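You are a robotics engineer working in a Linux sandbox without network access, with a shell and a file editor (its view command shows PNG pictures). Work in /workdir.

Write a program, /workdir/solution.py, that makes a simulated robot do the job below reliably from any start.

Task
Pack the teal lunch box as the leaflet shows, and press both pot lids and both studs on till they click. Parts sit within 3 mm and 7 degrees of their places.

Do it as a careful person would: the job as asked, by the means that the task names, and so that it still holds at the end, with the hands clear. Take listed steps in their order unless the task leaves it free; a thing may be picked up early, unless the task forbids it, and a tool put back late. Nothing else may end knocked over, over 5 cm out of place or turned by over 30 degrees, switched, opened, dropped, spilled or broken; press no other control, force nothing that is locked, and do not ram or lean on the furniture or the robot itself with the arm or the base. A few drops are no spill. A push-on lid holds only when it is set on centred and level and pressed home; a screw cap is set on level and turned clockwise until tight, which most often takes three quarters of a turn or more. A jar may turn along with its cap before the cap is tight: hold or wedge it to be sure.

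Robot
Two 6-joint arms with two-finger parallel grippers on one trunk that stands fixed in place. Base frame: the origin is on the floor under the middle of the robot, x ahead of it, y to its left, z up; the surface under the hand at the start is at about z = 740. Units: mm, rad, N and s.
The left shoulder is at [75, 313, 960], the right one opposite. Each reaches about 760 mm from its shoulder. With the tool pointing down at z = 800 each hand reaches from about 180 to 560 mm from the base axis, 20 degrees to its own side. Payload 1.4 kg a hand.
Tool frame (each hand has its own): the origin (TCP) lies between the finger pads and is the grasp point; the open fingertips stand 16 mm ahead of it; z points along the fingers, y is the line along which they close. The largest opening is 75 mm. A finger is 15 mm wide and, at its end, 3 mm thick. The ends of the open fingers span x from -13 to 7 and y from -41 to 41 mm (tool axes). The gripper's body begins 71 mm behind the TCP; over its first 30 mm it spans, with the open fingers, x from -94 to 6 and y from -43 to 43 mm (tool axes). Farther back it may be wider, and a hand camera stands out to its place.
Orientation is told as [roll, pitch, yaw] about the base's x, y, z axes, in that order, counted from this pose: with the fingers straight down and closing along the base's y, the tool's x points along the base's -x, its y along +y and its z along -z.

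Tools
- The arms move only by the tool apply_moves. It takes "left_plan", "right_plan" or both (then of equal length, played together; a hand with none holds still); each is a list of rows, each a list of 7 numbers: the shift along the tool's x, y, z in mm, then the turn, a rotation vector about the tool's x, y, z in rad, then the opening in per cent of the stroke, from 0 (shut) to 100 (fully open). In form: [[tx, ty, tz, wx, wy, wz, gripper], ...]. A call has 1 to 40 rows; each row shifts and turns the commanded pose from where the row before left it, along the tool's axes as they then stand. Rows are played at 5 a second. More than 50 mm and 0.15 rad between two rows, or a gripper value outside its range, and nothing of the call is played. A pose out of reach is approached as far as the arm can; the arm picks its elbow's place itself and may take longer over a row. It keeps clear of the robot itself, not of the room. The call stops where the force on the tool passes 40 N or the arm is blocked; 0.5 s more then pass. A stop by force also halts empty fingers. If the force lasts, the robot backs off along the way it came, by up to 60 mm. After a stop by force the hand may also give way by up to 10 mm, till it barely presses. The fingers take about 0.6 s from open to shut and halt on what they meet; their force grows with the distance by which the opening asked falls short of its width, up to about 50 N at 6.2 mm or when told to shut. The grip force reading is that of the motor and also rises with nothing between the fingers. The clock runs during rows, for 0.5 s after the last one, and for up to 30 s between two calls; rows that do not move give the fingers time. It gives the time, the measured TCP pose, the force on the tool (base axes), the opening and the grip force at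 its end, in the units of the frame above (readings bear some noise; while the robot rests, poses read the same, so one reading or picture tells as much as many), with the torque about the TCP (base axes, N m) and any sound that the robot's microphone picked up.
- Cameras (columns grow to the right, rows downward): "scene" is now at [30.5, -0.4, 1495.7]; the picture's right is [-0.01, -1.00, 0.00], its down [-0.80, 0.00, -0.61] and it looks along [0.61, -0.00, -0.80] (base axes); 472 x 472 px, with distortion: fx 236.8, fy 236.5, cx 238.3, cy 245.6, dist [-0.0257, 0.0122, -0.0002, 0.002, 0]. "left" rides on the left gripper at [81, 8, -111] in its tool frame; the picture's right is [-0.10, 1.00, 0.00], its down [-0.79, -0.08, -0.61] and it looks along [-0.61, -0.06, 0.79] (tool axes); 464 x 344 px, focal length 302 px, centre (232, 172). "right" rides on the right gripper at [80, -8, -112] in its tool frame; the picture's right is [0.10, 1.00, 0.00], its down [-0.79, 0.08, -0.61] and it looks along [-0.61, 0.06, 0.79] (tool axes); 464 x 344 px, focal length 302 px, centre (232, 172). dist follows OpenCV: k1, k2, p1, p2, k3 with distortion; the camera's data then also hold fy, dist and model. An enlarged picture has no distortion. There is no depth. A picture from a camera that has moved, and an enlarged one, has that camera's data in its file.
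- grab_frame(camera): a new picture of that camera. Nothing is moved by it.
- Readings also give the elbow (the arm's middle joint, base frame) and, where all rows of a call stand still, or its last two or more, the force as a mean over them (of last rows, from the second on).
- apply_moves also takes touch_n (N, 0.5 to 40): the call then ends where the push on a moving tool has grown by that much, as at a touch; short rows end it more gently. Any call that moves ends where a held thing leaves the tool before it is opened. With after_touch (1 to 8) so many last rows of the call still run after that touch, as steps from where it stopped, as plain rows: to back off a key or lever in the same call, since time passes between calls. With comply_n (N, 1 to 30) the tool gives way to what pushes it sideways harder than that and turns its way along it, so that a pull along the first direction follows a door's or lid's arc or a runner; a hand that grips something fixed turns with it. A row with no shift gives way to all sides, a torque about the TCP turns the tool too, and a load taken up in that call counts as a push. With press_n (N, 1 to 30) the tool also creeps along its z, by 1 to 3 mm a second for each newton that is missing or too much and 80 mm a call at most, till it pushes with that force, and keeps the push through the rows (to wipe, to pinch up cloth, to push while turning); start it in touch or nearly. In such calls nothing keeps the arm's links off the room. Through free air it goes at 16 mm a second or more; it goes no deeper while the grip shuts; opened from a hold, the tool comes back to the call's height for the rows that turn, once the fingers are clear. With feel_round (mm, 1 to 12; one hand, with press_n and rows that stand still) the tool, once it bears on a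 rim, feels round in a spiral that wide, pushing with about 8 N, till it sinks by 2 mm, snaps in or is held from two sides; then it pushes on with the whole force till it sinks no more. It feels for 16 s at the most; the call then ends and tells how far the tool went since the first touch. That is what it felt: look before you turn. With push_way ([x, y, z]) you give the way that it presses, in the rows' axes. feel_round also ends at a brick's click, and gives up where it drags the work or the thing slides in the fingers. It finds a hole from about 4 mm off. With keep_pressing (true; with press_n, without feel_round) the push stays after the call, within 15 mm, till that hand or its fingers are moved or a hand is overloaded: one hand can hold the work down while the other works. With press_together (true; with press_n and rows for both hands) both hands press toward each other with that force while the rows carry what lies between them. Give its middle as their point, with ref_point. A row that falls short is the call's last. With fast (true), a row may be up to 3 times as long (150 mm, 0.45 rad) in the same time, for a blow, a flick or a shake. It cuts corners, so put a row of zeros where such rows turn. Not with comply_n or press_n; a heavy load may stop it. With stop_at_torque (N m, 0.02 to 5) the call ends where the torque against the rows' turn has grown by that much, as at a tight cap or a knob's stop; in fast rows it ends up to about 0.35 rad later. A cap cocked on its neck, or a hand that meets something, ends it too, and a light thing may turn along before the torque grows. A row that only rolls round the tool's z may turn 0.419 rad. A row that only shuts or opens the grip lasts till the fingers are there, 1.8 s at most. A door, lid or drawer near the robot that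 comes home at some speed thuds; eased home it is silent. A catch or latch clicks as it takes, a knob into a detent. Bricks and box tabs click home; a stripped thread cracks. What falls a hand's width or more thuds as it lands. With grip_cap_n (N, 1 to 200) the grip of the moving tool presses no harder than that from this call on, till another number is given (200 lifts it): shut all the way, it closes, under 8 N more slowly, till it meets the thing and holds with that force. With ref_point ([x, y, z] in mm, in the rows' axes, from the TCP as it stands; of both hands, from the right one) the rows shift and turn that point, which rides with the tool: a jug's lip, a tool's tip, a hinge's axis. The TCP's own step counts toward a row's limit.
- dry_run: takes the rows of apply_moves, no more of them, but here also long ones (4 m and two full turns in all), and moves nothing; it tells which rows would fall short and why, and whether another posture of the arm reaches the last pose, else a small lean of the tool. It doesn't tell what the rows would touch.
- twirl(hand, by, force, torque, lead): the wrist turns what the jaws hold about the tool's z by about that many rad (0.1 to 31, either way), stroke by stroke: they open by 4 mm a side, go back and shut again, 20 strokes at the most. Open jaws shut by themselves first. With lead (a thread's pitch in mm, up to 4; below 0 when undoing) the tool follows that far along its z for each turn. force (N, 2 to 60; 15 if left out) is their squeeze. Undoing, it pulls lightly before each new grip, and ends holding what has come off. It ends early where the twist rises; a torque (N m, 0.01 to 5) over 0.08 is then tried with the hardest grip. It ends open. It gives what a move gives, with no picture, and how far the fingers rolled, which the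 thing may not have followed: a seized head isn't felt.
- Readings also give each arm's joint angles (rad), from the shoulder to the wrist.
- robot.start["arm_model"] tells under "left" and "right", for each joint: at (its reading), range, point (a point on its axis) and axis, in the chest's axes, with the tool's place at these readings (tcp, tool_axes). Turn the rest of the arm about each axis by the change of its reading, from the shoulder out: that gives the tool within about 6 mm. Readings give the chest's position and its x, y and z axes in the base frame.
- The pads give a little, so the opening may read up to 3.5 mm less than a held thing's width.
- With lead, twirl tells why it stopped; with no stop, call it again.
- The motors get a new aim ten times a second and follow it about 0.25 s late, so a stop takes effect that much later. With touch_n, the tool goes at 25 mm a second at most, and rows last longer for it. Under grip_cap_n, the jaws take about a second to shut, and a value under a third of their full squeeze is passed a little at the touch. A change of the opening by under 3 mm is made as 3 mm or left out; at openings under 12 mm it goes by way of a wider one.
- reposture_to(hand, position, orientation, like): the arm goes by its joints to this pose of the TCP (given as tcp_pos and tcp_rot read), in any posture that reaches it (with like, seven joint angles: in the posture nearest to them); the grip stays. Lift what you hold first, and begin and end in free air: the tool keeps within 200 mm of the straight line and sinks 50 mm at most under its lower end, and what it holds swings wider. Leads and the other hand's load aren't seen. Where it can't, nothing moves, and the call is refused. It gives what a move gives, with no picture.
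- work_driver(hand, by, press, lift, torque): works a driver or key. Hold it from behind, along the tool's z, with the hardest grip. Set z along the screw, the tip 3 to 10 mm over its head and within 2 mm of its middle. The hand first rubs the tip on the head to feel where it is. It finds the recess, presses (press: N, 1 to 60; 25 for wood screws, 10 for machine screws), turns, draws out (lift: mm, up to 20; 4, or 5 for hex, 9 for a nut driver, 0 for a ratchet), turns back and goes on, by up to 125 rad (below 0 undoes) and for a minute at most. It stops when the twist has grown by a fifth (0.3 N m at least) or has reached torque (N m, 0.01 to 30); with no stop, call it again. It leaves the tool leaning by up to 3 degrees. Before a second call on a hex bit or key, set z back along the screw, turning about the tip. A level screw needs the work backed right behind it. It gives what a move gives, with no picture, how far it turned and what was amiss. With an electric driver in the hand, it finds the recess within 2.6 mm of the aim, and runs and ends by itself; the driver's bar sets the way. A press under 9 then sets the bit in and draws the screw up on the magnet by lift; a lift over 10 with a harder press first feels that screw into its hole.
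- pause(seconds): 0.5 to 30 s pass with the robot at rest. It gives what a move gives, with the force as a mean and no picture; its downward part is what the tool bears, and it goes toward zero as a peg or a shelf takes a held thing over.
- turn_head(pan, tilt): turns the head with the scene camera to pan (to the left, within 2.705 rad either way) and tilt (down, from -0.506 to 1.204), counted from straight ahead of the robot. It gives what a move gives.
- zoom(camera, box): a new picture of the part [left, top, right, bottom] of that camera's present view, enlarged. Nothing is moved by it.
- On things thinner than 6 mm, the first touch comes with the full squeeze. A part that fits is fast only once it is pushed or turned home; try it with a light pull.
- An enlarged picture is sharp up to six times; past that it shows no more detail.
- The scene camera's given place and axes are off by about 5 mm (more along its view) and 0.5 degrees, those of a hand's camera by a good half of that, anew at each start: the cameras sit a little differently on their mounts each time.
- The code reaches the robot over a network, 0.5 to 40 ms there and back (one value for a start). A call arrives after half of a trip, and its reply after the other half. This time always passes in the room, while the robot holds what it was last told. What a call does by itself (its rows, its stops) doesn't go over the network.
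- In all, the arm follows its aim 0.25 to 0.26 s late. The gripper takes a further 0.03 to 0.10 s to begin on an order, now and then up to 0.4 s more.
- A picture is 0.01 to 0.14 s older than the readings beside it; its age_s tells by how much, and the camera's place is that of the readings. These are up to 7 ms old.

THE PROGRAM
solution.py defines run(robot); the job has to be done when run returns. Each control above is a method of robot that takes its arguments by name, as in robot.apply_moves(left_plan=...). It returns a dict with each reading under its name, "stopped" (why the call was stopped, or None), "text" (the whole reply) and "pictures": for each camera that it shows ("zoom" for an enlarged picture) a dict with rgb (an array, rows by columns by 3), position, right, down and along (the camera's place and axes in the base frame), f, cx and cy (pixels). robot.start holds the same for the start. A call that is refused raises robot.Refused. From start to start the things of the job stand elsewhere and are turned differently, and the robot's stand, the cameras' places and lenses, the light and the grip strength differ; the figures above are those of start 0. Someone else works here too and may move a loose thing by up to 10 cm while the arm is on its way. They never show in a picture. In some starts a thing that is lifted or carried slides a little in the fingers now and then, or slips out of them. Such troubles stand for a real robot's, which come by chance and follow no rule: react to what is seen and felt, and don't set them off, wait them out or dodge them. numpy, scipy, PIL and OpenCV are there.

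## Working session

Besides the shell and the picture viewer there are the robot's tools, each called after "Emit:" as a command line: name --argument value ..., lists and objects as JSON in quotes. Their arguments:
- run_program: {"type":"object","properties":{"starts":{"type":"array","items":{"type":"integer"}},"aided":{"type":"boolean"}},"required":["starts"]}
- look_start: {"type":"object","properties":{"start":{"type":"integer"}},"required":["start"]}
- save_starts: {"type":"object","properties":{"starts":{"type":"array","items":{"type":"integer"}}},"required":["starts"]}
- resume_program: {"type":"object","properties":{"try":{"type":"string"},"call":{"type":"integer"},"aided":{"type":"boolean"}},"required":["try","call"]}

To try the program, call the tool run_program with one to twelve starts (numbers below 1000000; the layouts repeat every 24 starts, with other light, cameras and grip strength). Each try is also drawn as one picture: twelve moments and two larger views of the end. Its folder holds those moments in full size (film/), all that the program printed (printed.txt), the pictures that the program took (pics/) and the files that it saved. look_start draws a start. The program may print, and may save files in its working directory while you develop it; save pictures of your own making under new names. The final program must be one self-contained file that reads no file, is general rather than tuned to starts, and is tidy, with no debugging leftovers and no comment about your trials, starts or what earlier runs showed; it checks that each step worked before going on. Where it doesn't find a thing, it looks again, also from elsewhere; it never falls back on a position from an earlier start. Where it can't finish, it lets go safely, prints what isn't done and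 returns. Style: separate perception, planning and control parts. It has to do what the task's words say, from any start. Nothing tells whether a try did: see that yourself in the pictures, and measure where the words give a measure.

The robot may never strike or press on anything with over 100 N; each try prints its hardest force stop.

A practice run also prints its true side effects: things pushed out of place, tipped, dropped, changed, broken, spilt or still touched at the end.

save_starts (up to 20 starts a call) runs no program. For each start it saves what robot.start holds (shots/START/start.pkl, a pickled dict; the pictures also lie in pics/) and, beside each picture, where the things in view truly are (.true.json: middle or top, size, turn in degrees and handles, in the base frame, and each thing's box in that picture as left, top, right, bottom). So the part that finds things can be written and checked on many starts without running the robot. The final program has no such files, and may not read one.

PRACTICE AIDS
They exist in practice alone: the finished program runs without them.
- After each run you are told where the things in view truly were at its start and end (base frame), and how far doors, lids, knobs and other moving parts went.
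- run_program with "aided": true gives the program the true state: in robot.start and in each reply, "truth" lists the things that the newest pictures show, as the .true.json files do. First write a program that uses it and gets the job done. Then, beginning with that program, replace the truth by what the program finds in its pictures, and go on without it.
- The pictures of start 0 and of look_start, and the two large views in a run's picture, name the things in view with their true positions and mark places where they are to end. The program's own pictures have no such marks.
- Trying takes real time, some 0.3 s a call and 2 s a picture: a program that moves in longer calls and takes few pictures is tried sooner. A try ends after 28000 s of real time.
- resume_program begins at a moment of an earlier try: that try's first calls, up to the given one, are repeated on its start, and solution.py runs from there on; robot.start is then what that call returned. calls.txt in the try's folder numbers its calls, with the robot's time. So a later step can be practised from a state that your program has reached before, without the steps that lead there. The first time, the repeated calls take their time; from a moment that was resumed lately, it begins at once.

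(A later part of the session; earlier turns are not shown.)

```bash
cd /workdir && wc -l src/*.py dev/*.py && ls
```

```text
    12 src/_head.py
   134 src/a_geom.py
    65 src/b_kin.py
   229 src/c_parts.py
   289 src/d_vision.py
   303 src/e_world.py
   115 src/f_eyes.py
   307 src/g_plan.py
    92 src/h_arm.py
   203 src/i_job.py
    48 dev/ba.py
    43 dev/base0.py
    43 dev/base1.py
    42 dev/boxfit.py
    30 dev/boxfit2.py
    16 dev/boxfit3.py
    29 dev/col1.py
    27 dev/col2.py
    36 dev/common.py
    23 dev/crops.py
    15 dev/dbg.py
    32 dev/dry.py
     8 dev/e1.py
     4 dev/e10.py
    19 dev/e2.py
     7 dev/e3.py
     7 dev/e4.py
     8 dev/e5.py
    20 dev/e6.py
    12 dev/e7.py
    13 dev/e8.py
    15 dev/e9.py
    57 dev/finger.py
    45 dev/finger2.py
    17 dev/jn.py
    13 dev/jn2.py
    31 dev/kin.py
    31 dev/kinfit.py
    21 dev/kinfit2.py
    40 dev/kinfit3.py
    26 dev/pf1.py
    42 dev/pf2.py
    13 dev/pf3.py
    48 dev/pfit.py
    37 dev/pl1.py
    39 dev/rp.py
    29 dev/sv1.py
    13 dev/t1.py
   101 dev/tail.py
   103 dev/vis0.py
    51 dev/x9.py
  3003 total
build.py
dev
mont.py
pics
runs
shots
solution.py
src
start0
tmp
truth.py
```

```bash
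cd /workdir && cat src/_head.py src/a_geom.py src/b_kin.py
```

```text
import itertools
from dataclasses import dataclass, field
from functools import cache, cached_property

import cv2
import numpy as np
from scipy.linalg import block_diag
from scipy.ndimage import gaussian_filter1d, maximum_filter1d
from scipy.spatial import ConvexHull
from scipy.spatial.transform import Rotation


# ----------------------------------------------------------------------------------------------
# Geometry
# ----------------------------------------------------------------------------------------------

EX, EY, EZ = np.eye(3)
DOWN = np.diag([-1.0, 1.0, -1.0])  # tool axes with the fingers down, closing along the base's y


def unit(v):
    return np.asarray(v, float) / (np.linalg.norm(v, axis=-1, keepdims=True) + 1e-12)


def turn(vector):
    return cv2.Rodrigues(np.asarray(vector, float))[0]


def turn_vector(R):
    return Rotation.from_matrix(R).as_rotvec()


def turn_onto(a, b):
    """The smallest rotation that takes the direction a to b."""
    axis = np.cross(a, b)
    return turn(unit(axis) * np.arctan2(np.linalg.norm(axis), np.dot(a, b)))


def pose(R=np.eye(3), p=(0, 0, 0)):
    T = np.eye(4)
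    T[:3, :3], T[:3, 3] = R, p
    return T


def shift(x, y, z):
    return pose(p=(x, y, z))


def spin(axis, degrees):
    return pose(turn(axis * np.radians(degrees)))


def inverse(T):
    return pose(T[:3, :3].T, -T[:3, :3].T @ T[:3, 3])


def apply(T, points):
    return np.asarray(points, float) @ T[:3, :3].T + T[:3, 3]


def nudged(T, step):
    """T shifted by step[:3] and turned about its own origin by step[3:], in the outer axes."""
    return pose(turn(step[3:]) @ T[:3, :3], T[:3, 3] + step[:3])


def difference(T, origin):
    """The step that nudges origin onto T."""
    return np.r_[T[:3, 3] - origin[:3, 3], turn_vector(T[:3, :3] @ origin[:3, :3].T)]


def raised(T, height):
    return shift(0, 0, height) @ T


def gap(A, B):
    """Distance (mm) and angle (degrees) between two poses."""
    step = difference(A, B)
    return np.linalg.norm(step[:3]), np.degrees(np.linalg.norm(step[3:]))


def between(A, B, share):
    return nudged(A, difference(B, A) * share)


def heading(T):
    return np.degrees(np.arctan2(T[1, 0], T[0, 0]))


def ring(radius, z, count=48, centre=(0, 0)):
    angle = np.arange(count) * 2 * np.pi / count
    return np.c_[centre[0] + radius * np.cos(angle), centre[1] + radius * np.sin(angle), np.full(count, float(z))]


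def rectangle(xs, ys, z, corner=0.0):
    """Outline of a level rectangle with rounded corners."""
    points = []
    for k, (x, y) in enumerate([(xs[1] - corner, ys[1] - corner), (xs[0] + corner, ys[1] - corner),
                                (xs[0] + corner, ys[0] + corner), (xs[1] - corner, ys[0] + corner)]):
        for angle in (k + np.linspace(0, 1, 5 if corner else 1)) * np.pi / 2:
            points.append((x + corner * np.cos(angle), y + corner * np.sin(angle), z))
    return np.array(points, float)


def layers(zs, edge):
    """Heights and insets of the slices through a prism whose top and bottom edges are rounded."""
    angles = np.linspace(0, np.pi / 2, 4) if edge else [0.0]
    return [(z + way * edge * (1 - np.sin(a)), edge * (1 - np.cos(a))) for z, way in zip(zs, (1, -1)) for a in angles]


def block(xs, ys, zs, edge=0.0, corner=0.0):
    corner = max(corner, edge)
    return np.vstack([rectangle((xs[0] + d, xs[1] - d), (ys[0] + d, ys[1] - d), z, corner - d)
                      for z, d in layers(zs, edge)])


def cylinder(radius, zs, edge=0.0, centre=(0, 0), count=48):
    return np.vstack([ring(radius - d, z, count, centre) for z, d in layers(zs, edge)])


def both(size):
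    return -size / 2, size / 2


class Solid:
    """A convex body, as the planes that bound it."""

    def __init__(self, corners):
        self.corners = np.asarray(corners, float)
        planes = ConvexHull(self.corners).equations
        _, first = np.unique(planes.round(3) + 0.0, axis=0, return_index=True)
        self.normals, self.offsets = planes[first, :3], planes[first, 3]
        self.centre = (self.corners.min(0) + self.corners.max(0)) / 2
        self.radius = np.linalg.norm(self.corners - self.centre, axis=1).max()

    def distance(self, points):
        """Distance of the points from the body, never overstated; negative inside."""
        return (points @ self.normals.T + self.offsets).max(axis=-1)

    def entry(self, eye, points, margin):
        """Where the lines from the eye enter the body grown by margin, as shares of the way to the points."""
        start = self.normals @ eye + self.offsets - margin
        slope = (points - eye) @ self.normals.T
        slope[np.abs(slope) < 1e-9] = 1e-9
        share = -start / slope
        enter = np.where(slope < 0, share, 0.0).max(axis=1)
        return np.where(enter < np.where(slope > 0, share, np.inf).min(axis=1), enter, np.inf)
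# ----------------------------------------------------------------------------------------------
# Arm kinematics
# ----------------------------------------------------------------------------------------------

HANDS = ("left", "right")
HOME = np.array([0.0, 0.45, 1.6, 0.8, 0.0, 0.0])  # a posture well inside all limits


class Kinematics:
    """Closed-form kinematics of one arm. Joints: azimuth, shoulder, elbow, wrist pitch, wrist swing, roll."""

    SHOULDER_OFFSET, UPPER_ARM, WRIST = 20.0, 264.0, 74.0
    FOREARM, FOREARM_BEND = np.hypot(245.0, 60.0), np.arctan2(60.0, 245.0)
    TOOL = np.array([44.0, 0.0, 166.3])  # the TCP, seen from where the last two axes cross
    MASSES = np.array([1.3, 1.0, 0.45, 0.4, 0.6])  # kg, from the upper arm to the gripper
    LOW = np.array([-2.58, -1.53, 0.04, -1.53, -1.53, -2.059])
    HIGH = np.array([2.58, 2.05, 3.05, 1.53, 1.53, 2.059])

    def __init__(self, hand):
        self.base = np.array([60.0, 300.0 if hand == "left" else -300.0, 960.0])

    def chain(self, q):
        """Tool pose, and a point on and the direction of each joint's axis."""
        R = turn(EZ * q[0])
        shoulder = self.base + R[:, 0] * self.SHOULDER_OFFSET
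        elbow = shoulder + R @ turn(EY * q[1])[:, 2] * self.UPPER_ARM
        wrist = elbow + R @ turn(EY * (q[1] + q[2] - self.FOREARM_BEND))[:, 2] * self.FOREARM
        link = R @ turn(EY * (q[1] + q[2] + q[3]))
        cross = wrist + link[:, 2] * self.WRIST
        tool = link @ turn(EX * q[4]) @ turn(EZ * q[5])
        points = np.array([self.base, shoulder, elbow, wrist, cross, cross])
        axes = np.array([EZ, R[:, 1], R[:, 1], R[:, 1], link[:, 0], tool[:, 2]])
        return pose(tool, cross + tool @ self.TOOL), points, axes

    def joints(self, T):
        """Joint angles for tool poses (..., 4, 4); the arm is straight where they are too far."""
        R = T[..., :3, :3]
        cross = T[..., :3, 3] - R @ self.TOOL - self.base
        azimuth = np.arctan2(cross[..., 1], cross[..., 0])
        out = np.stack([np.cos(azimuth), np.sin(azimuth), 0 * azimuth], -1)
        side = np.stack([-np.sin(azimuth), np.cos(azimuth), 0 * azimuth], -1)
        x, y, z = R[..., 0], R[..., 1], R[..., 2]
        pitch = np.arctan2((z * out).sum(-1), z[..., 2]) % (2 * np.pi)
        swing = -np.arcsin(np.clip((z * side).sum(-1), -1, 1))
        roll = np.arctan2((x * side).sum(-1), (y * side).sum(-1))
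        r = (cross * out).sum(-1) - self.SHOULDER_OFFSET - self.WRIST * np.sin(pitch)
        h = cross[..., 2] - self.WRIST * np.cos(pitch)
        span = np.hypot(r, h)
        a, b = self.UPPER_ARM, self.FOREARM
        bend = np.arccos(np.clip((span ** 2 - a * a - b * b) / (2 * a * b), -1, 1))
        shoulder = np.arctan2(r, h) - np.arctan2(b * np.sin(bend), a + b * np.cos(bend))
        elbow = bend + self.FOREARM_BEND
        return np.stack([azimuth, shoulder, elbow, pitch - shoulder - elbow, swing, roll], -1)

    def ease(self, q):
        """Above 0 for joint angles that the arm can take; 1 or more where it is well inside all its limits."""
        room = np.minimum(q - self.LOW, self.HIGH - q).min(-1)
        return np.minimum((q[..., 2] - self.FOREARM_BEND - 0.35) / 0.4, (room - 0.08) / 0.2)

    def torques(self, q):
        """What the arm's weight puts on each joint (N m)."""
        T, points, axes = self.chain(q)
        middles = np.array([*(points[1:4] + points[2:5]) / 2, points[4] + 10 * T[:3, 2], apply(T, (-40, 0, -95))])
        moments = np.cross(middles - points[:, None], -9.81e-3 * self.MASSES[:, None] * EZ)
        return np.sum(np.sum(moments * axes[:, None], axis=2) * np.triu(np.ones((6, 5)), -1), axis=1)
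```

```bash
cd /workdir && cat src/c_parts.py
```

```text
# ----------------------------------------------------------------------------------------------
# The parts, as convex pieces in their own axes (mm)
# ----------------------------------------------------------------------------------------------

TABLE = 740.0
ROUND = 24  # a round part is treated as having this many like sides


@dataclass(eq=False)
class Kind:
    """Shape, colours and handling of one kind of thing."""
    name: str
    size: tuple  # of the block or cylinder about the origin that the fingers take
    colours: str  # the names of those that its surface shows
    sides: int = 2  # how many turns about z leave it looking the same
    two_way: bool = True  # the same upside down
    topples: bool = True  # may lie on its side or its top
    squeeze: float = 25.0  # N
    outlines: list = field(default_factory=list)  # (corners, colour, style of the edge)
    solids: list = field(default_factory=list)  # (Solid, colour)
    seats: list = field(default_factory=list)  # (kind, pose) of what it is made to hold

    def solid(self, corners, colour=None):
        self.solids.append((Solid(corners), colour))
        return self

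    def outline(self, corners, colour, style="outer"):
        self.outlines.append((corners, colour, style))
        return self

    def piece(self, corners, colour):
        return self.solid(corners, colour).outline(corners, colour)

    @cached_property
    def corners(self):
        points = np.vstack([solid.corners for solid, _ in self.solids])
        return points[ConvexHull(points).vertices]

    @cached_property
    def radius(self):
        return np.linalg.norm(self.corners, axis=1).max()

    @cached_property
    def symmetries(self):
        return np.array([spin(EZ, 360 * k / self.sides) @ spin(EX, flip)
                         for flip in (0, 180)[:1 + self.two_way] for k in range(self.sides)])

    @cached_property
    def rests(self):
        """The ways in which it can lie on a level top, upright first."""
        lying = [spin(EX, 90)] + [spin(EY, 90)] * (self.sides == 2) + [spin(EX, 180)] * (not self.two_way)
        return [T for T in [np.eye(4)] + lying * self.topples if self.steadiness(T) > 0.1]

    def steadiness(self, T):
        """Its least width over its height, in a pose."""
        sizes = np.ptp(apply(T, self.corners), axis=0)
        return sizes[:2].min() / sizes[2]

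    def standing(self, T, level):
        """T raised or lowered so that the thing's lowest point is at that level."""
        return raised(T, level - apply(T, self.corners)[:, 2].min())

    def likest(self, goal, T):
        """Of all poses in which the thing looks as it does at the goal, the nearest to T."""
        goal = max(goal @ self.symmetries, key=lambda other: np.sum(other[:3, :3] * T[:3, :3]))
        return pose(turn_onto(T[:3, 2], goal[:3, 2]) @ T[:3, :3], goal[:3, 3]) if self.sides == ROUND else goal


def brick(name, size, colour, edge, **traits):
    return Kind(name, size, colour, **traits).piece(block(*map(both, size), edge), colour)


def drum(name, width, height, colour, edge, **traits):
    kind = Kind(name, (width, width, height), colour, sides=ROUND, **traits)
    return kind.piece(cylinder(width / 2, both(height), edge, count=36), colour)


def make_sandwich():
    kind = Kind("sandwich", (52, 52, 46), "crumb ham green", sides=4, squeeze=GENTLE)
    kind.piece(block(both(51), both(51), both(12), 2.0), "bread")
    for way in (-1, 1):
        kind.piece(block(both(51), both(51), sorted((way * 11, way * 23)), 3.1), "bread")
        kind.piece(np.vstack([rectangle(both(width), both(width), way * z, 1.0)
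                              for width, z in ((53, 6.2), (53, 7.8), (52, 10.7))]), "ham green")
    return kind


def make_flapjack():
    kind = Kind("flapjack", (48, 32, 42), "brown", two_way=False, squeeze=GENTLE)
    return kind.piece(block(*map(both, kind.size), 3.0), "brown crumb")


def make_cucumber():
    kind = drum("cucumber", 34.7, 44, "green pale", 0.0, squeeze=GENTLE)
    return kind.outline(ring(15.7, 22.05), "pale").outline(ring(15.7, -22.05), "pale")


def make_pot(colour, filling):
    kind = Kind(colour + " pot", (52, 52, 42), f"{colour} {filling}", ROUND, two_way=False, topples=False, squeeze=15.0)
    kind.piece(np.vstack([ring(26, 21), ring(24.7, -20), ring(23.7, -21)]), colour)
    return kind.outline(ring(24.3, 21.05), kind.colours, "crease")


def make_pot_lid(colour):
    return drum(colour + " pot lid", 58, 12, colour, 0.8, two_way=False, topples=False, squeeze=15.0)


def make_stud():
    kind = Kind("stud", (20, 20, 20), "lime", sides=ROUND, two_way=False, squeeze=30.0)
    kind.piece(np.vstack([ring(r, z, 24) for r, z in ((10.5, 3), (10.5, 7.6), (7.5, 9.1), (3, 10))]), "lime")
    kind.piece(cylinder(9.3, (-10, 3), count=24), "lime")
    return kind.outline(ring(4.5, -10.05, 24), "lime", "dark")


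def make_lid():
    """The clear lid; its origin is in the middle of the handle's bar."""
    kind = Kind("clear lid", (68.7, 13.2, 11.2), "lime", two_way=False, topples=False, squeeze=45.0)
    kind.piece(block(both(68.7), both(13.2), both(11.2), 3.3), "lime")
    kind.solid(block(both(217), both(146), (-LID_DROP, -19.6)), "clear")
    for way in (-1, 1):
        kind.piece(block(sorted((way * 25.1, way * 34.3)), both(13.2), (-19.6, -4.6), 1.0), "lime")
        kind.piece(cylinder(12, (-LID_DROP, EYELET - LID_DROP), centre=(way * PEG_X, 0), count=24), "lime")
    return kind


def make_box():
    """The lunch box; its origin is on the table under its middle, and x points to the pots' end."""
    kind = Kind("lunch box", (217.3, 146, RIM), "teal", sides=1, two_way=False, topples=False)
    kind.outline(block(both(217.3), both(146), (0, RIM), 1.5, 6.0), "teal")
    kind.outline(rectangle(both(211.9), both(140.6), RIM, 1.0), "teal", "dark")
    kind.solid(block(both(215), both(144), (0, FLOOR)), "teal")
    for x in (-41.9, -22.9, 42.1):
        kind.solid(block((x - 1.4, x + 1.4), both(141), (0, 29.5)), "teal")
        kind.outline(rectangle((x - 1.4, x + 1.4), both(142), 29.5), "teal", "bright")
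    for way in (-1, 1):
        kind.solid(block(sorted((way * 105.9, way * 108.6)), both(144), (0, RIM)), "teal")
        kind.solid(block(both(215), sorted((way * 70.3, way * 73)), (0, RIM)), "teal")
        kind.piece(block(sorted((way * 107.6, way * 135)), both(27.4), (RIM - 5.4, RIM), 1.0, 1.5), "teal")
        kind.piece(np.vstack([cylinder(3.8, (RIM, 48), centre=(way * PEG_X, 0), count=16),
                              ring(2.8, 50, 16, (way * PEG_X, 0))]), "teal")
        kind.outline(ring(30, 12.8, centre=(POT_X, way * POT_Y)), "teal", "bright")
        kind.outline(ring(26.5, 12.8, centre=(POT_X, way * POT_Y)), "teal", "dark")
    return kind


def make_board(name, sides):
    kind = Kind(name, (308.6, 228, BOARD), "white", sides=sides, two_way=False, topples=False)
    return kind.piece(block(both(308.6), both(228), (0, BOARD), 1.0), "white")


def make_food_board():
    """The board with the dividers' rack and the ice pack's stand."""
    kind = make_board("food board", sides=1)
    kind.piece(block((75.5, 149.2), (3.8, 96.2), (BOARD, 22.8)), "wood")
    kind.piece(block((-134.4, 15.2), (74.8, 102), (BOARD, 20.5)), "wood")
    kind.seats = [(DIVIDER, shift(112, y, 35)) for y in (15, 50, 85)] + [(ICE_PACK, shift(-60, 88.5, 35))]
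    return kind


GENTLE = 4.5  # N, a squeeze that leaves no dent in soft food
BOARD, FLOOR, RIM, PEG_X, POT_X, POT_Y, LID_DROP, EYELET = 10.0, 2.5, 31.3, 122.1, 74.7, 35.0, 50.4, 3.8

DIVIDER = brick("divider", (61, 3, 50), "lime", 0.8)
ICE_PACK = brick("ice pack", (138, 15, 50), "blue", 3.0, squeeze=40.0)
CHEESE = brick("cheese", (48, 32, 44), "yellow", 2.0, squeeze=GENTLE)
SANDWICH, CUCUMBER, FLAPJACK = make_sandwich(), make_cucumber(), make_flapjack()
RED_POT, YELLOW_POT = make_pot("red", "jam"), make_pot("yellow", "bread")
RED_LID, YELLOW_LID = make_pot_lid("red"), make_pot_lid("yellow")
STUD, CLEAR_LID, BOX = make_stud(), make_lid(), make_box()
FOOD_BOARD, LID_BOARD = make_food_board(), make_board("lid board", sides=2)


@dataclass(eq=False)
class Seat:
    """The place of one part, on the box or on another part."""
    kind: Kind
    base: Kind
    pose: np.ndarray
    entry: float = 0.0  # of a close fit: how far above its place the part is first guided
    clicks: bool = False

    def __str__(self):
        return self.kind.name


def seat_in_box(kind, x, y, entry=0.0, yaw=0.0, level=FLOOR, clicks=False):
    return Seat(kind, BOX, kind.standing(shift(x, y, 0) @ spin(EZ, yaw), level), entry, clicks)


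LEAFLET = [
    *(seat_in_box(DIVIDER, x, y, entry=29) for x, y in ((-74.6, 0), (9.6, 24), (9.6, -24))),
    seat_in_box(ICE_PACK, -32.4, 0, entry=29, yaw=90),
    *(seat_in_box(SANDWICH, -74.6, y) for y in (35.8, -35.8)),
    *(seat_in_box(kind, 9.6, y) for kind, y in ((CHEESE, -47.8), (CUCUMBER, 0), (FLAPJACK, 47.8))),
    *(seat_in_box(kind, POT_X, y, entry=10.5) for kind, y in ((RED_POT, -POT_Y), (YELLOW_POT, POT_Y))),
    *(Seat(lid, pot, shift(0, 0, 17.5), 9.5, True) for lid, pot in ((RED_LID, RED_POT), (YELLOW_LID, YELLOW_POT))),
    seat_in_box(CLEAR_LID, 0, 0, entry=22, level=RIM),
    *(seat_in_box(STUD, x, 0, entry=15, level=RIM + EYELET, clicks=True) for x in (-PEG_X, PEG_X)),
]

PLATFORM = block((-200, 152), (-480, 480), (815, 895))  # the slab that carries the arms

# A finger from tip to root, in the tool's axes: z, least x, most x, inner face, outer face (y beyond the opening).
FINGER = np.array([(16, -3.5, 5.35, 0.2, 2.05), (14.5, -4.1, 6.15, -0.35, 2.65), (11, -5.4, 4.95, -0.9, 4.05),
                   (6, -10.4, 4.9, -0.75, 5.0), (0, -16.5, 4.9, -0.55, 6.05), (-8, -24.2, 5.2, 0.0, 7.15),
                   (-14, -29.4, 5.9, 0.3, 8.35), (-22, -35.9, 6.1, 0.7, 11.6), (-32, -44, 6.1, 1.1, 15.7),
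                   (-42, -52.2, 5.75, 1.55, 20.4), (-50, -58.8, 4.55, 1.9, 24.4)])
PALM = block((-94, 7), both(128), (-135, -52))
CAMERA = np.vstack([rectangle((0, x), both(44), z) for x, z in ((84, -94), (104, -120), (104, -135))])
WRIST = cylinder(45, (-215, -135), centre=(-44, 0), count=12)
STROKE = 75.0


def fingers(width, slices=range(len(FINGER))):
    """The pieces of both fingers between those slices, at an opening."""
    return [np.array([(x, way * (width / 2 + y), z) for z, x0, x1, y0, y1 in FINGER[first:last + 1]
                      for x in (x0, x1) for y in (y0, y1)])
            for way in (-1, 1) for first, last in itertools.pairwise(slices)]



def make_fingertips():
    kind = Kind("fingertips", (60, STROKE, 40), "black")
    for piece in fingers(STROKE, range(8)):
        kind.piece(piece, "black")
    return kind


FINGERTIPS = make_fingertips()
```

```bash
cd /workdir && cat src/d_vision.py
```

```text
# ----------------------------------------------------------------------------------------------
# Perception: fitting a thing's outline to a picture
# ----------------------------------------------------------------------------------------------

TABLE_TINT = np.array([180.0, 140.0, 100.0])  # pictures are balanced so that the table has this colour
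COLOURS = {  # hue (degrees), saturation and value, each as lowest, highest and the width of the fade beyond
    "teal": ((162, 197, 12), (0.25, 1, 0.12), (0.06, 9, 0.04)),
    "blue": ((201, 224, 6), (0.3, 1, 0.12), (0.25, 9, 0.1)),
    "lime": ((61, 105, 7), (0.45, 1, 0.2), (0.25, 9, 0.1)),
    "green": ((58, 125, 8), (0.42, 1, 0.2), (0.05, 0.75, 0.15)),
    "pale": ((52, 100, 6), (0.13, 0.42, 0.06), (0.7, 9, 0.1)),
    "red": ((-16, 16, 6), (0.4, 1, 0.2), (0.22, 9, 0.1)),
    "jam": ((-22, 8, 6), (0.4, 1, 0.2), (0.2, 9, 0.1)),
    "yellow": ((37, 54, 3), (0.52, 1, 0.16), (0.4, 9, 0.12)),
    "brown": ((22, 34, 3), (0.72, 1, 0.14), (0.25, 0.9, 0.1)),
    "bread": ((34, 52, 3.5), (0.22, 0.68, 0.08), (0.4, 9, 0.1)),
    "crumb": ((34, 48, 2.5), (0.2, 0.42, 0.06), (0.7, 9, 0.1)),
    "ham": ((-15, 20, 4), (0.3, 0.8, 0.1), (0.3, 1.1, 0.1)),
    "wood": ((26, 42, 4), (0.45, 0.9, 0.1), (0.35, 1.1, 0.1)),
    "white": ((-30, 330, 1), (0, 0.22, 0.07), (0.62, 9, 0.15)),
}


def window(x, low, high, fade):
    return np.clip((x - low) / fade + 1, 0, 1) * np.clip((high - x) / fade + 1, 0, 1)


def likeness(rgb, colours):
    """How well (0 to 1) balanced colours fit any of the named ones."""
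    hue, saturation, value = cv2.split(cv2.cvtColor(np.float32(rgb) / 255, cv2.COLOR_RGB2HSV))
    channels = (hue + 30) % 360 - 30, saturation, value
    return np.max([np.prod([window(x, *limits) for x, limits in zip(channels, COLOURS[colour])], axis=0)
                   for colour in colours.split()], axis=0)


@dataclass(eq=False)
class View:
    """A picture without distortion, and where its camera is believed to be."""
    rgb: np.ndarray
    focal: float
    centre: np.ndarray
    pose: np.ndarray
    in_the_way: list = field(default_factory=list)  # (pose from the camera, Solid) of the robot and what it holds

    @property
    def screens(self):
        return [(self.pose @ T, solid, None) for T, solid in self.in_the_way]

    def screen(self, T, solids):
        self.in_the_way += [(inverse(self.pose) @ T, solid) for solid in solids]

    @property
    def eye(self):
        return self.pose[:3, 3]

    def project(self, points):
        local = (points - self.eye) @ self.pose[:3, :3]
        return local[..., :2] / np.maximum(local[..., 2:], 1.0) * self.focal + self.centre, local[..., 2]

    def rays(self, pixels):
        """The steps along the pixels' lines of sight for one unit of depth."""
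        flat = (np.asarray(pixels, float) - self.centre) / self.focal
        return flat @ self.pose[:3, :2].T + self.pose[:3, 2]

    def at_level(self, pixels, level):
        rays = self.rays(pixels)
        return self.eye + rays * (level - self.eye[2]) / np.minimum(rays[..., 2:], -1e-3)

    def covers(self, pixels, border=4):
        return ((pixels > border) & (pixels < np.array(self.rgb.shape[1::-1]) - border)).all(axis=-1)

    def sample(self, pixels):
        return cv2.remap(self.rgb, np.float32(pixels - 0.5), None, cv2.INTER_LINEAR, borderMode=cv2.BORDER_REPLICATE)


def placed_solids(kind, T):
    return [(T, solid, colour) for solid, colour in kind.solids]


def in_line(view, solids, middle, radius):
    """Those of the solids that may overlap a ball in the picture."""
    if not solids:
        return []
    offsets = np.array([T[:3, :3] @ solid.centre + T[:3, 3] for T, solid, _ in solids] + [middle]) - view.eye
    sizes = np.array([solid.radius for _, solid, _ in solids] + [radius]) + 20
    cones = np.arcsin(np.minimum(sizes / np.linalg.norm(offsets, axis=1), 1))
    apart = np.arccos(np.clip(unit(offsets[:-1]) @ unit(offsets[-1]), -1, 1))
    return list(itertools.compress(solids, apart < cones[:-1] + cones[-1]))


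def first_met(view, solids, points, margin=0.0):
    """The colour of the first solid on each line of sight, and its distance as a share of the point's."""
    colours, shares = np.full(len(points), "", object), np.full(len(points), np.inf)
    rays = unit(points - view.eye)
    for T, solid, colour in solids:
        offset = apply(T, solid.centre) - view.eye
        near = np.flatnonzero(offset @ offset - (rays @ offset) ** 2 < (solid.radius + margin + 1) ** 2)
        if len(near):
            back = inverse(T)
            share = solid.entry(apply(back, view.eye), apply(back, points[near]), margin)
            first = share < shares[near]
            colours[near[first]], shares[near[first]] = colour, share[first]
    return colours, shares


def contour(view, corners, spacing):
    """Points along the outline of a convex piece as the camera sees it, and their outward normals in the picture."""
    pixels, depth = view.project(corners)
    hull = cv2.convexHull(np.float32(pixels), returnPoints=False).ravel()
    if depth.min() < 20 or len(hull) < 3:
        return np.zeros((0, 3)), np.zeros((0, 2))
    following = np.roll(hull, -1)
    sides = pixels[following] - pixels[hull]
    lengths = np.linalg.norm(sides, axis=1)
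    ends = np.cumsum(lengths)
    run = np.arange(spacing / 2, ends[-1], spacing)
    side = np.searchsorted(ends, run)
    a, b, share = hull[side], following[side], 1 - (ends[side] - run) / lengths[side]
    share = (share * depth[a] / (share * depth[a] + (1 - share) * depth[b]))[:, None]
    return corners[a] * (1 - share) + corners[b] * share, unit(sides[side, ::-1] * (1, -1))


class Edges:
    """The edge points that a thing in a given pose should show, and what the picture has across each of them."""

    def __init__(self, view, kind, T, others, outer_only=False):
        self.view = view
        scale = view.focal / max(view.project(T[:3, 3])[1], 50.0)
        spacing = np.clip(kind.radius * scale / 12, 2.5, 7.0)
        outlines = [(*contour(view, apply(T, corners), spacing), colour, style)
                    for corners, colour, style in kind.outlines if style == "outer" or not outer_only]
        points, normals = (np.vstack([outline[k] for outline in outlines]) for k in (0, 1))
        colours, styles = (np.repeat([outline[k] for outline in outlines], [len(o[0]) for o in outlines])
                           for k in (2, 3))
        pixels, depth = view.project(points)
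        outer = styles == "outer"
        beside = view.eye + view.rays(pixels + 0.8 * normals * outer[:, None]) * (depth[:, None] - 1.5)
        keep, self.blends = view.covers(pixels), np.zeros(len(points), bool)  # blends: the same colour lies behind
        for solids, margin in ((view.screens, 1.5), (placed_solids(kind, T), -0.2), (others, 0.3)):
            met, share = first_met(view, solids, beside[keep], margin)
            self.blends[keep] = alike = (met == colours[keep]) & outer[keep]
            keep[keep] = (share > 1) & ~(alike & (solids is not others))
        if len({colour for _, colour in kind.solids}) > 1:  # a piece of which a mere sliver shows has no clear edge
            met, _ = first_met(view, placed_solids(kind, T), view.eye + view.rays(pixels - 3 * normals)[keep])
            keep[keep] = met == colours[keep]
        self.pixels, self.normals, self.colours, self.styles, self.blends = (
            a[keep] for a in (pixels, normals, colours, styles, self.blends))
        self.scale = scale
        across = self.normals @ view.pose[:3, :2].T
        lean = np.sum(self.normals * (self.pixels - view.centre), axis=1, keepdims=True) / view.focal
        gradient = (across - lean * view.pose[:3, 2]) * view.focal / depth[keep, None]
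        self.jacobian = np.c_[gradient, np.cross(points[keep] - T[:3, 3], gradient)]  # pixels per nudge of T

    def __len__(self):
        return len(self.pixels)

    def measure(self, reach):
        """Offsets across each edge point (pixels), and how much each of them looks like that edge (0 to 1)."""
        steps = np.arange(-int(2 * reach) - 7, int(2 * reach) + 8) / 2
        lines = self.pixels[:, None] + steps[:, None] * self.normals[:, None]
        along = self.normals[:, None, ::-1] * (1, -1)
        profile = sum(self.view.sample(lines + k * along) for k in (-1.2, 0, 1.2)) / 3
        slope = 2 * gaussian_filter1d(profile, 1.4, axis=1, order=1)
        inner, outer = (sum(np.roll(profile, way * k, axis=1) for k in (3, 4, 5, 6)) / 4 for way in (1, -1))
        strength, match = np.linalg.norm(slope, axis=2), np.zeros(profile.shape[:2])
        for colour, style in set(zip(self.colours, self.styles)):
            rows = (self.colours == colour) & (self.styles == style)
            if colour == "black":
                match[rows] = window(inner[rows].max(2) / (outer[rows].max(2) + 1), 0, 0.62, 0.15) * window(
                    np.ptp(inner[rows], axis=2), 0, 45, 15) * window(outer[rows].max(2), 70, 999, 25)
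                continue
            inside = likeness(inner[rows], colour)
            outside = likeness(outer[rows], "crumb" if colour == "bread" else colour)  # shaded wood looks like bread
            if style == "outer":
                match[rows] = inside * (1 - np.where(self.blends[rows, None], 0.3, 0.8) * outside)
            else:
                match[rows] = inside * outside
            if style in ("bright", "dark"):
                strength[rows] = np.maximum(slope[rows].sum(axis=2) * (-0.55 if style == "bright" else 0.55), 0)
        before, after = np.roll(strength, 1, axis=1), np.roll(strength, -1, axis=1)
        peak = (strength >= before) & (strength > after)
        offsets = steps + 0.25 * (before - after) / np.minimum(before - 2 * strength + after, -1e-6) * peak
        score = peak * match * window(strength, 5, 999, 3.5) * (0.6 + 0.4 * np.minimum(strength / 25, 1))
        return offsets[:, 7:-7], score[:, 7:-7]


@dataclass(eq=False)
class Fit:
    """A pose fitted to a picture. The picture's cost of a nudge x of it is x.information.x - 2 pull.x."""
    pose: np.ndarray
    quality: float = 0.0  # the share of its edge points that the picture bears out
    count: int = 0
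    information: np.ndarray = None
    pull: np.ndarray = None


def fit_outline(view, kind, expected, spread, others, start=None):
    """The likeliest pose of a thing, given the picture and a prior of that mean and covariance."""
    T, stiffness = expected if start is None else start, np.linalg.inv(spread)
    others, reach = in_line(view, others, T[:3, 3], kind.radius), None
    for _ in range(6):
        edges = Edges(view, kind, T, others, outer_only=reach is None or reach > 6)
        if len(edges) < 10:
            return Fit(T, count=len(edges))
        J, rows = edges.jacobian, np.arange(len(edges))
        finest = max(1.5, 0.7 * edges.scale)
        reach = reach or np.clip(2.5 * np.sqrt(np.sum(J @ spread * J, axis=1).mean()), 2 * finest, 24)
        offsets, score = edges.measure(reach + 1)
        step, drift = np.zeros(6), difference(T, expected)
        for width in np.maximum(reach * np.array([0.7, 0.55, 0.4, 0.3]), 0.6 * finest):
            misses = offsets - (J @ step)[:, None]
            best = (score * np.exp(-0.5 * (misses / width) ** 2)).argmax(axis=1)
            offset, miss, found = offsets[rows, best], misses[rows, best], score[rows, best]
            weight = found / (1 + (2 * miss / width) ** 2) / (0.7 * width) ** 2
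            information = J.T @ (J * weight[:, None])
            step = np.linalg.solve(information + stiffness, J.T @ (weight * offset) - stiffness @ drift)
        T, miss = nudged(T, step), offset - J @ step
        if reach <= finest:
            break
        reach = max(reach / 2, finest)
    borne_out = window(found, 0.35, 1, 0.25) * window(np.abs(miss), 0, 0.45 * finest, 0.45 * finest)
    share = np.where(edges.blends | (edges.styles != "outer"), 0.4, 1.0)
    return Fit(T, borne_out @ share / (share.sum() + 3), len(edges), information, J.T @ (weight * miss))


def best_fit(view, kind, expected, spread, others, tries):
    """Fit from the expected pose and, while that leaves doubt, from so many other likely poses."""
    best, chance = fit_outline(view, kind, expected, spread, others), np.random.default_rng(0)
    for k in range(tries if best.count >= 10 else 0):
        if best.quality < 0.8:
            start = nudged(best.pose if k % 2 else expected, chance.multivariate_normal(np.zeros(6), 0.4 * spread))
            best = max(best, fit_outline(view, kind, expected, spread, others, start), key=lambda fit: fit.quality)
    return best


def silhouette(view, kind, T, shape, origin=(0, 0), scale=1.0, own=False):
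    """A mask of the thing in a part of the picture; with own, less the wooden pieces."""
    mask = np.zeros(shape, np.uint8)
    for corners, colour, style in kind.outlines:
        pixels, depth = view.project(apply(T, corners))
        if style == "outer" and depth.min() > 20 and np.ptp(corners, axis=0).all():
            hull = cv2.convexHull(np.int32(((pixels - origin) * scale - 0.5) * 8))
            cv2.fillConvexPoly(mask, hull, int(not own or colour != "wood"), shift=3)
    return mask


def likely_poses(view, kind, evidence, ground):
    """Resting poses whose silhouettes match the blobs of a map of the thing's colours, as (score, pose)."""
    found = []
    blobs = cv2.morphologyEx(np.uint8(evidence > 0.5), cv2.MORPH_OPEN, np.ones((3, 3), np.uint8))
    count, _, stats, middles = cv2.connectedComponentsWithStats(blobs)
    for (left, top, width, height, area), middle in zip(stats[1:], middles[1:]):
        spot = view.at_level(middle, TABLE + 20)
        density = view.focal / view.project(spot)[1]
        if area > 0.25 * np.prod(sorted(kind.size)[:2]) * density ** 2:
            found += match_blob(view, kind, evidence, ground, middle, (left, top, width, height))
    return sorted(found, key=lambda item: -item[0])


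def match_blob(view, kind, evidence, ground, middle, bounds):
    """The best matches of each way of resting with one blob, as (score, pose)."""
    found, density = [], view.focal / view.project(view.at_level(middle, TABLE + 20))[1]
    scale = min(1.0, 22 / (np.sqrt(np.prod(sorted(kind.size)[1:])) * density / 2))
    half = int(1.25 * kind.radius * density * scale) + 4
    slack = np.array(bounds[2:]) * scale / 2 + 0.3 * half
    size = np.int32(2 * (slack + half)) + 1
    origin = np.array(bounds[:2]) + np.array(bounds[2:]) / 2 - size / 2 / scale
    M = np.c_[np.eye(2) * scale, -origin * scale + (scale - 1) / 2]
    patch = cv2.warpAffine(cv2.blur(evidence, (int(1 / scale + 0.5),) * 2), M, tuple(size))
    for rest in kind.rests:
        height = kind.standing(rest, 0)[2, 3]
        spot = view.at_level(middle, ground(view.at_level(middle, TABLE + height)) + height)
        span = 360 / kind.sides if abs(rest[2, 2]) > 0.5 else 180 if kind.two_way else 360
        matches = []
        for yaw in np.arange(0, span, 10 if span > 20 else 20):
            T = pose(p=spot) @ spin(EZ, yaw) @ rest
            inside = silhouette(view, kind, T, (2 * half,) * 2, middle - half / scale, scale, own=True)
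            around = cv2.dilate(inside, np.ones((7, 7), np.uint8)) - inside
            template = np.float32(inside / max(inside.sum(), 1) - 0.8 * around / max(around.sum(), 1))
            _, score, _, corner = cv2.minMaxLoc(cv2.matchTemplate(patch, template, cv2.TM_CCORR))
            pixel = origin + (np.array(corner) + half) / scale
            level = ground(view.at_level(pixel, spot[2])) + height
            matches.append((score, yaw, pose(T[:3, :3], view.at_level(pixel, level))))
        matches.sort(key=lambda match: -match[0])
        apart = [m for m in matches if 25 < abs(m[1] - matches[0][1]) < span - 25]
        found += [(score, T) for score, _, T in matches[:1] + apart[:1] if score > 0.15]
    return found
```

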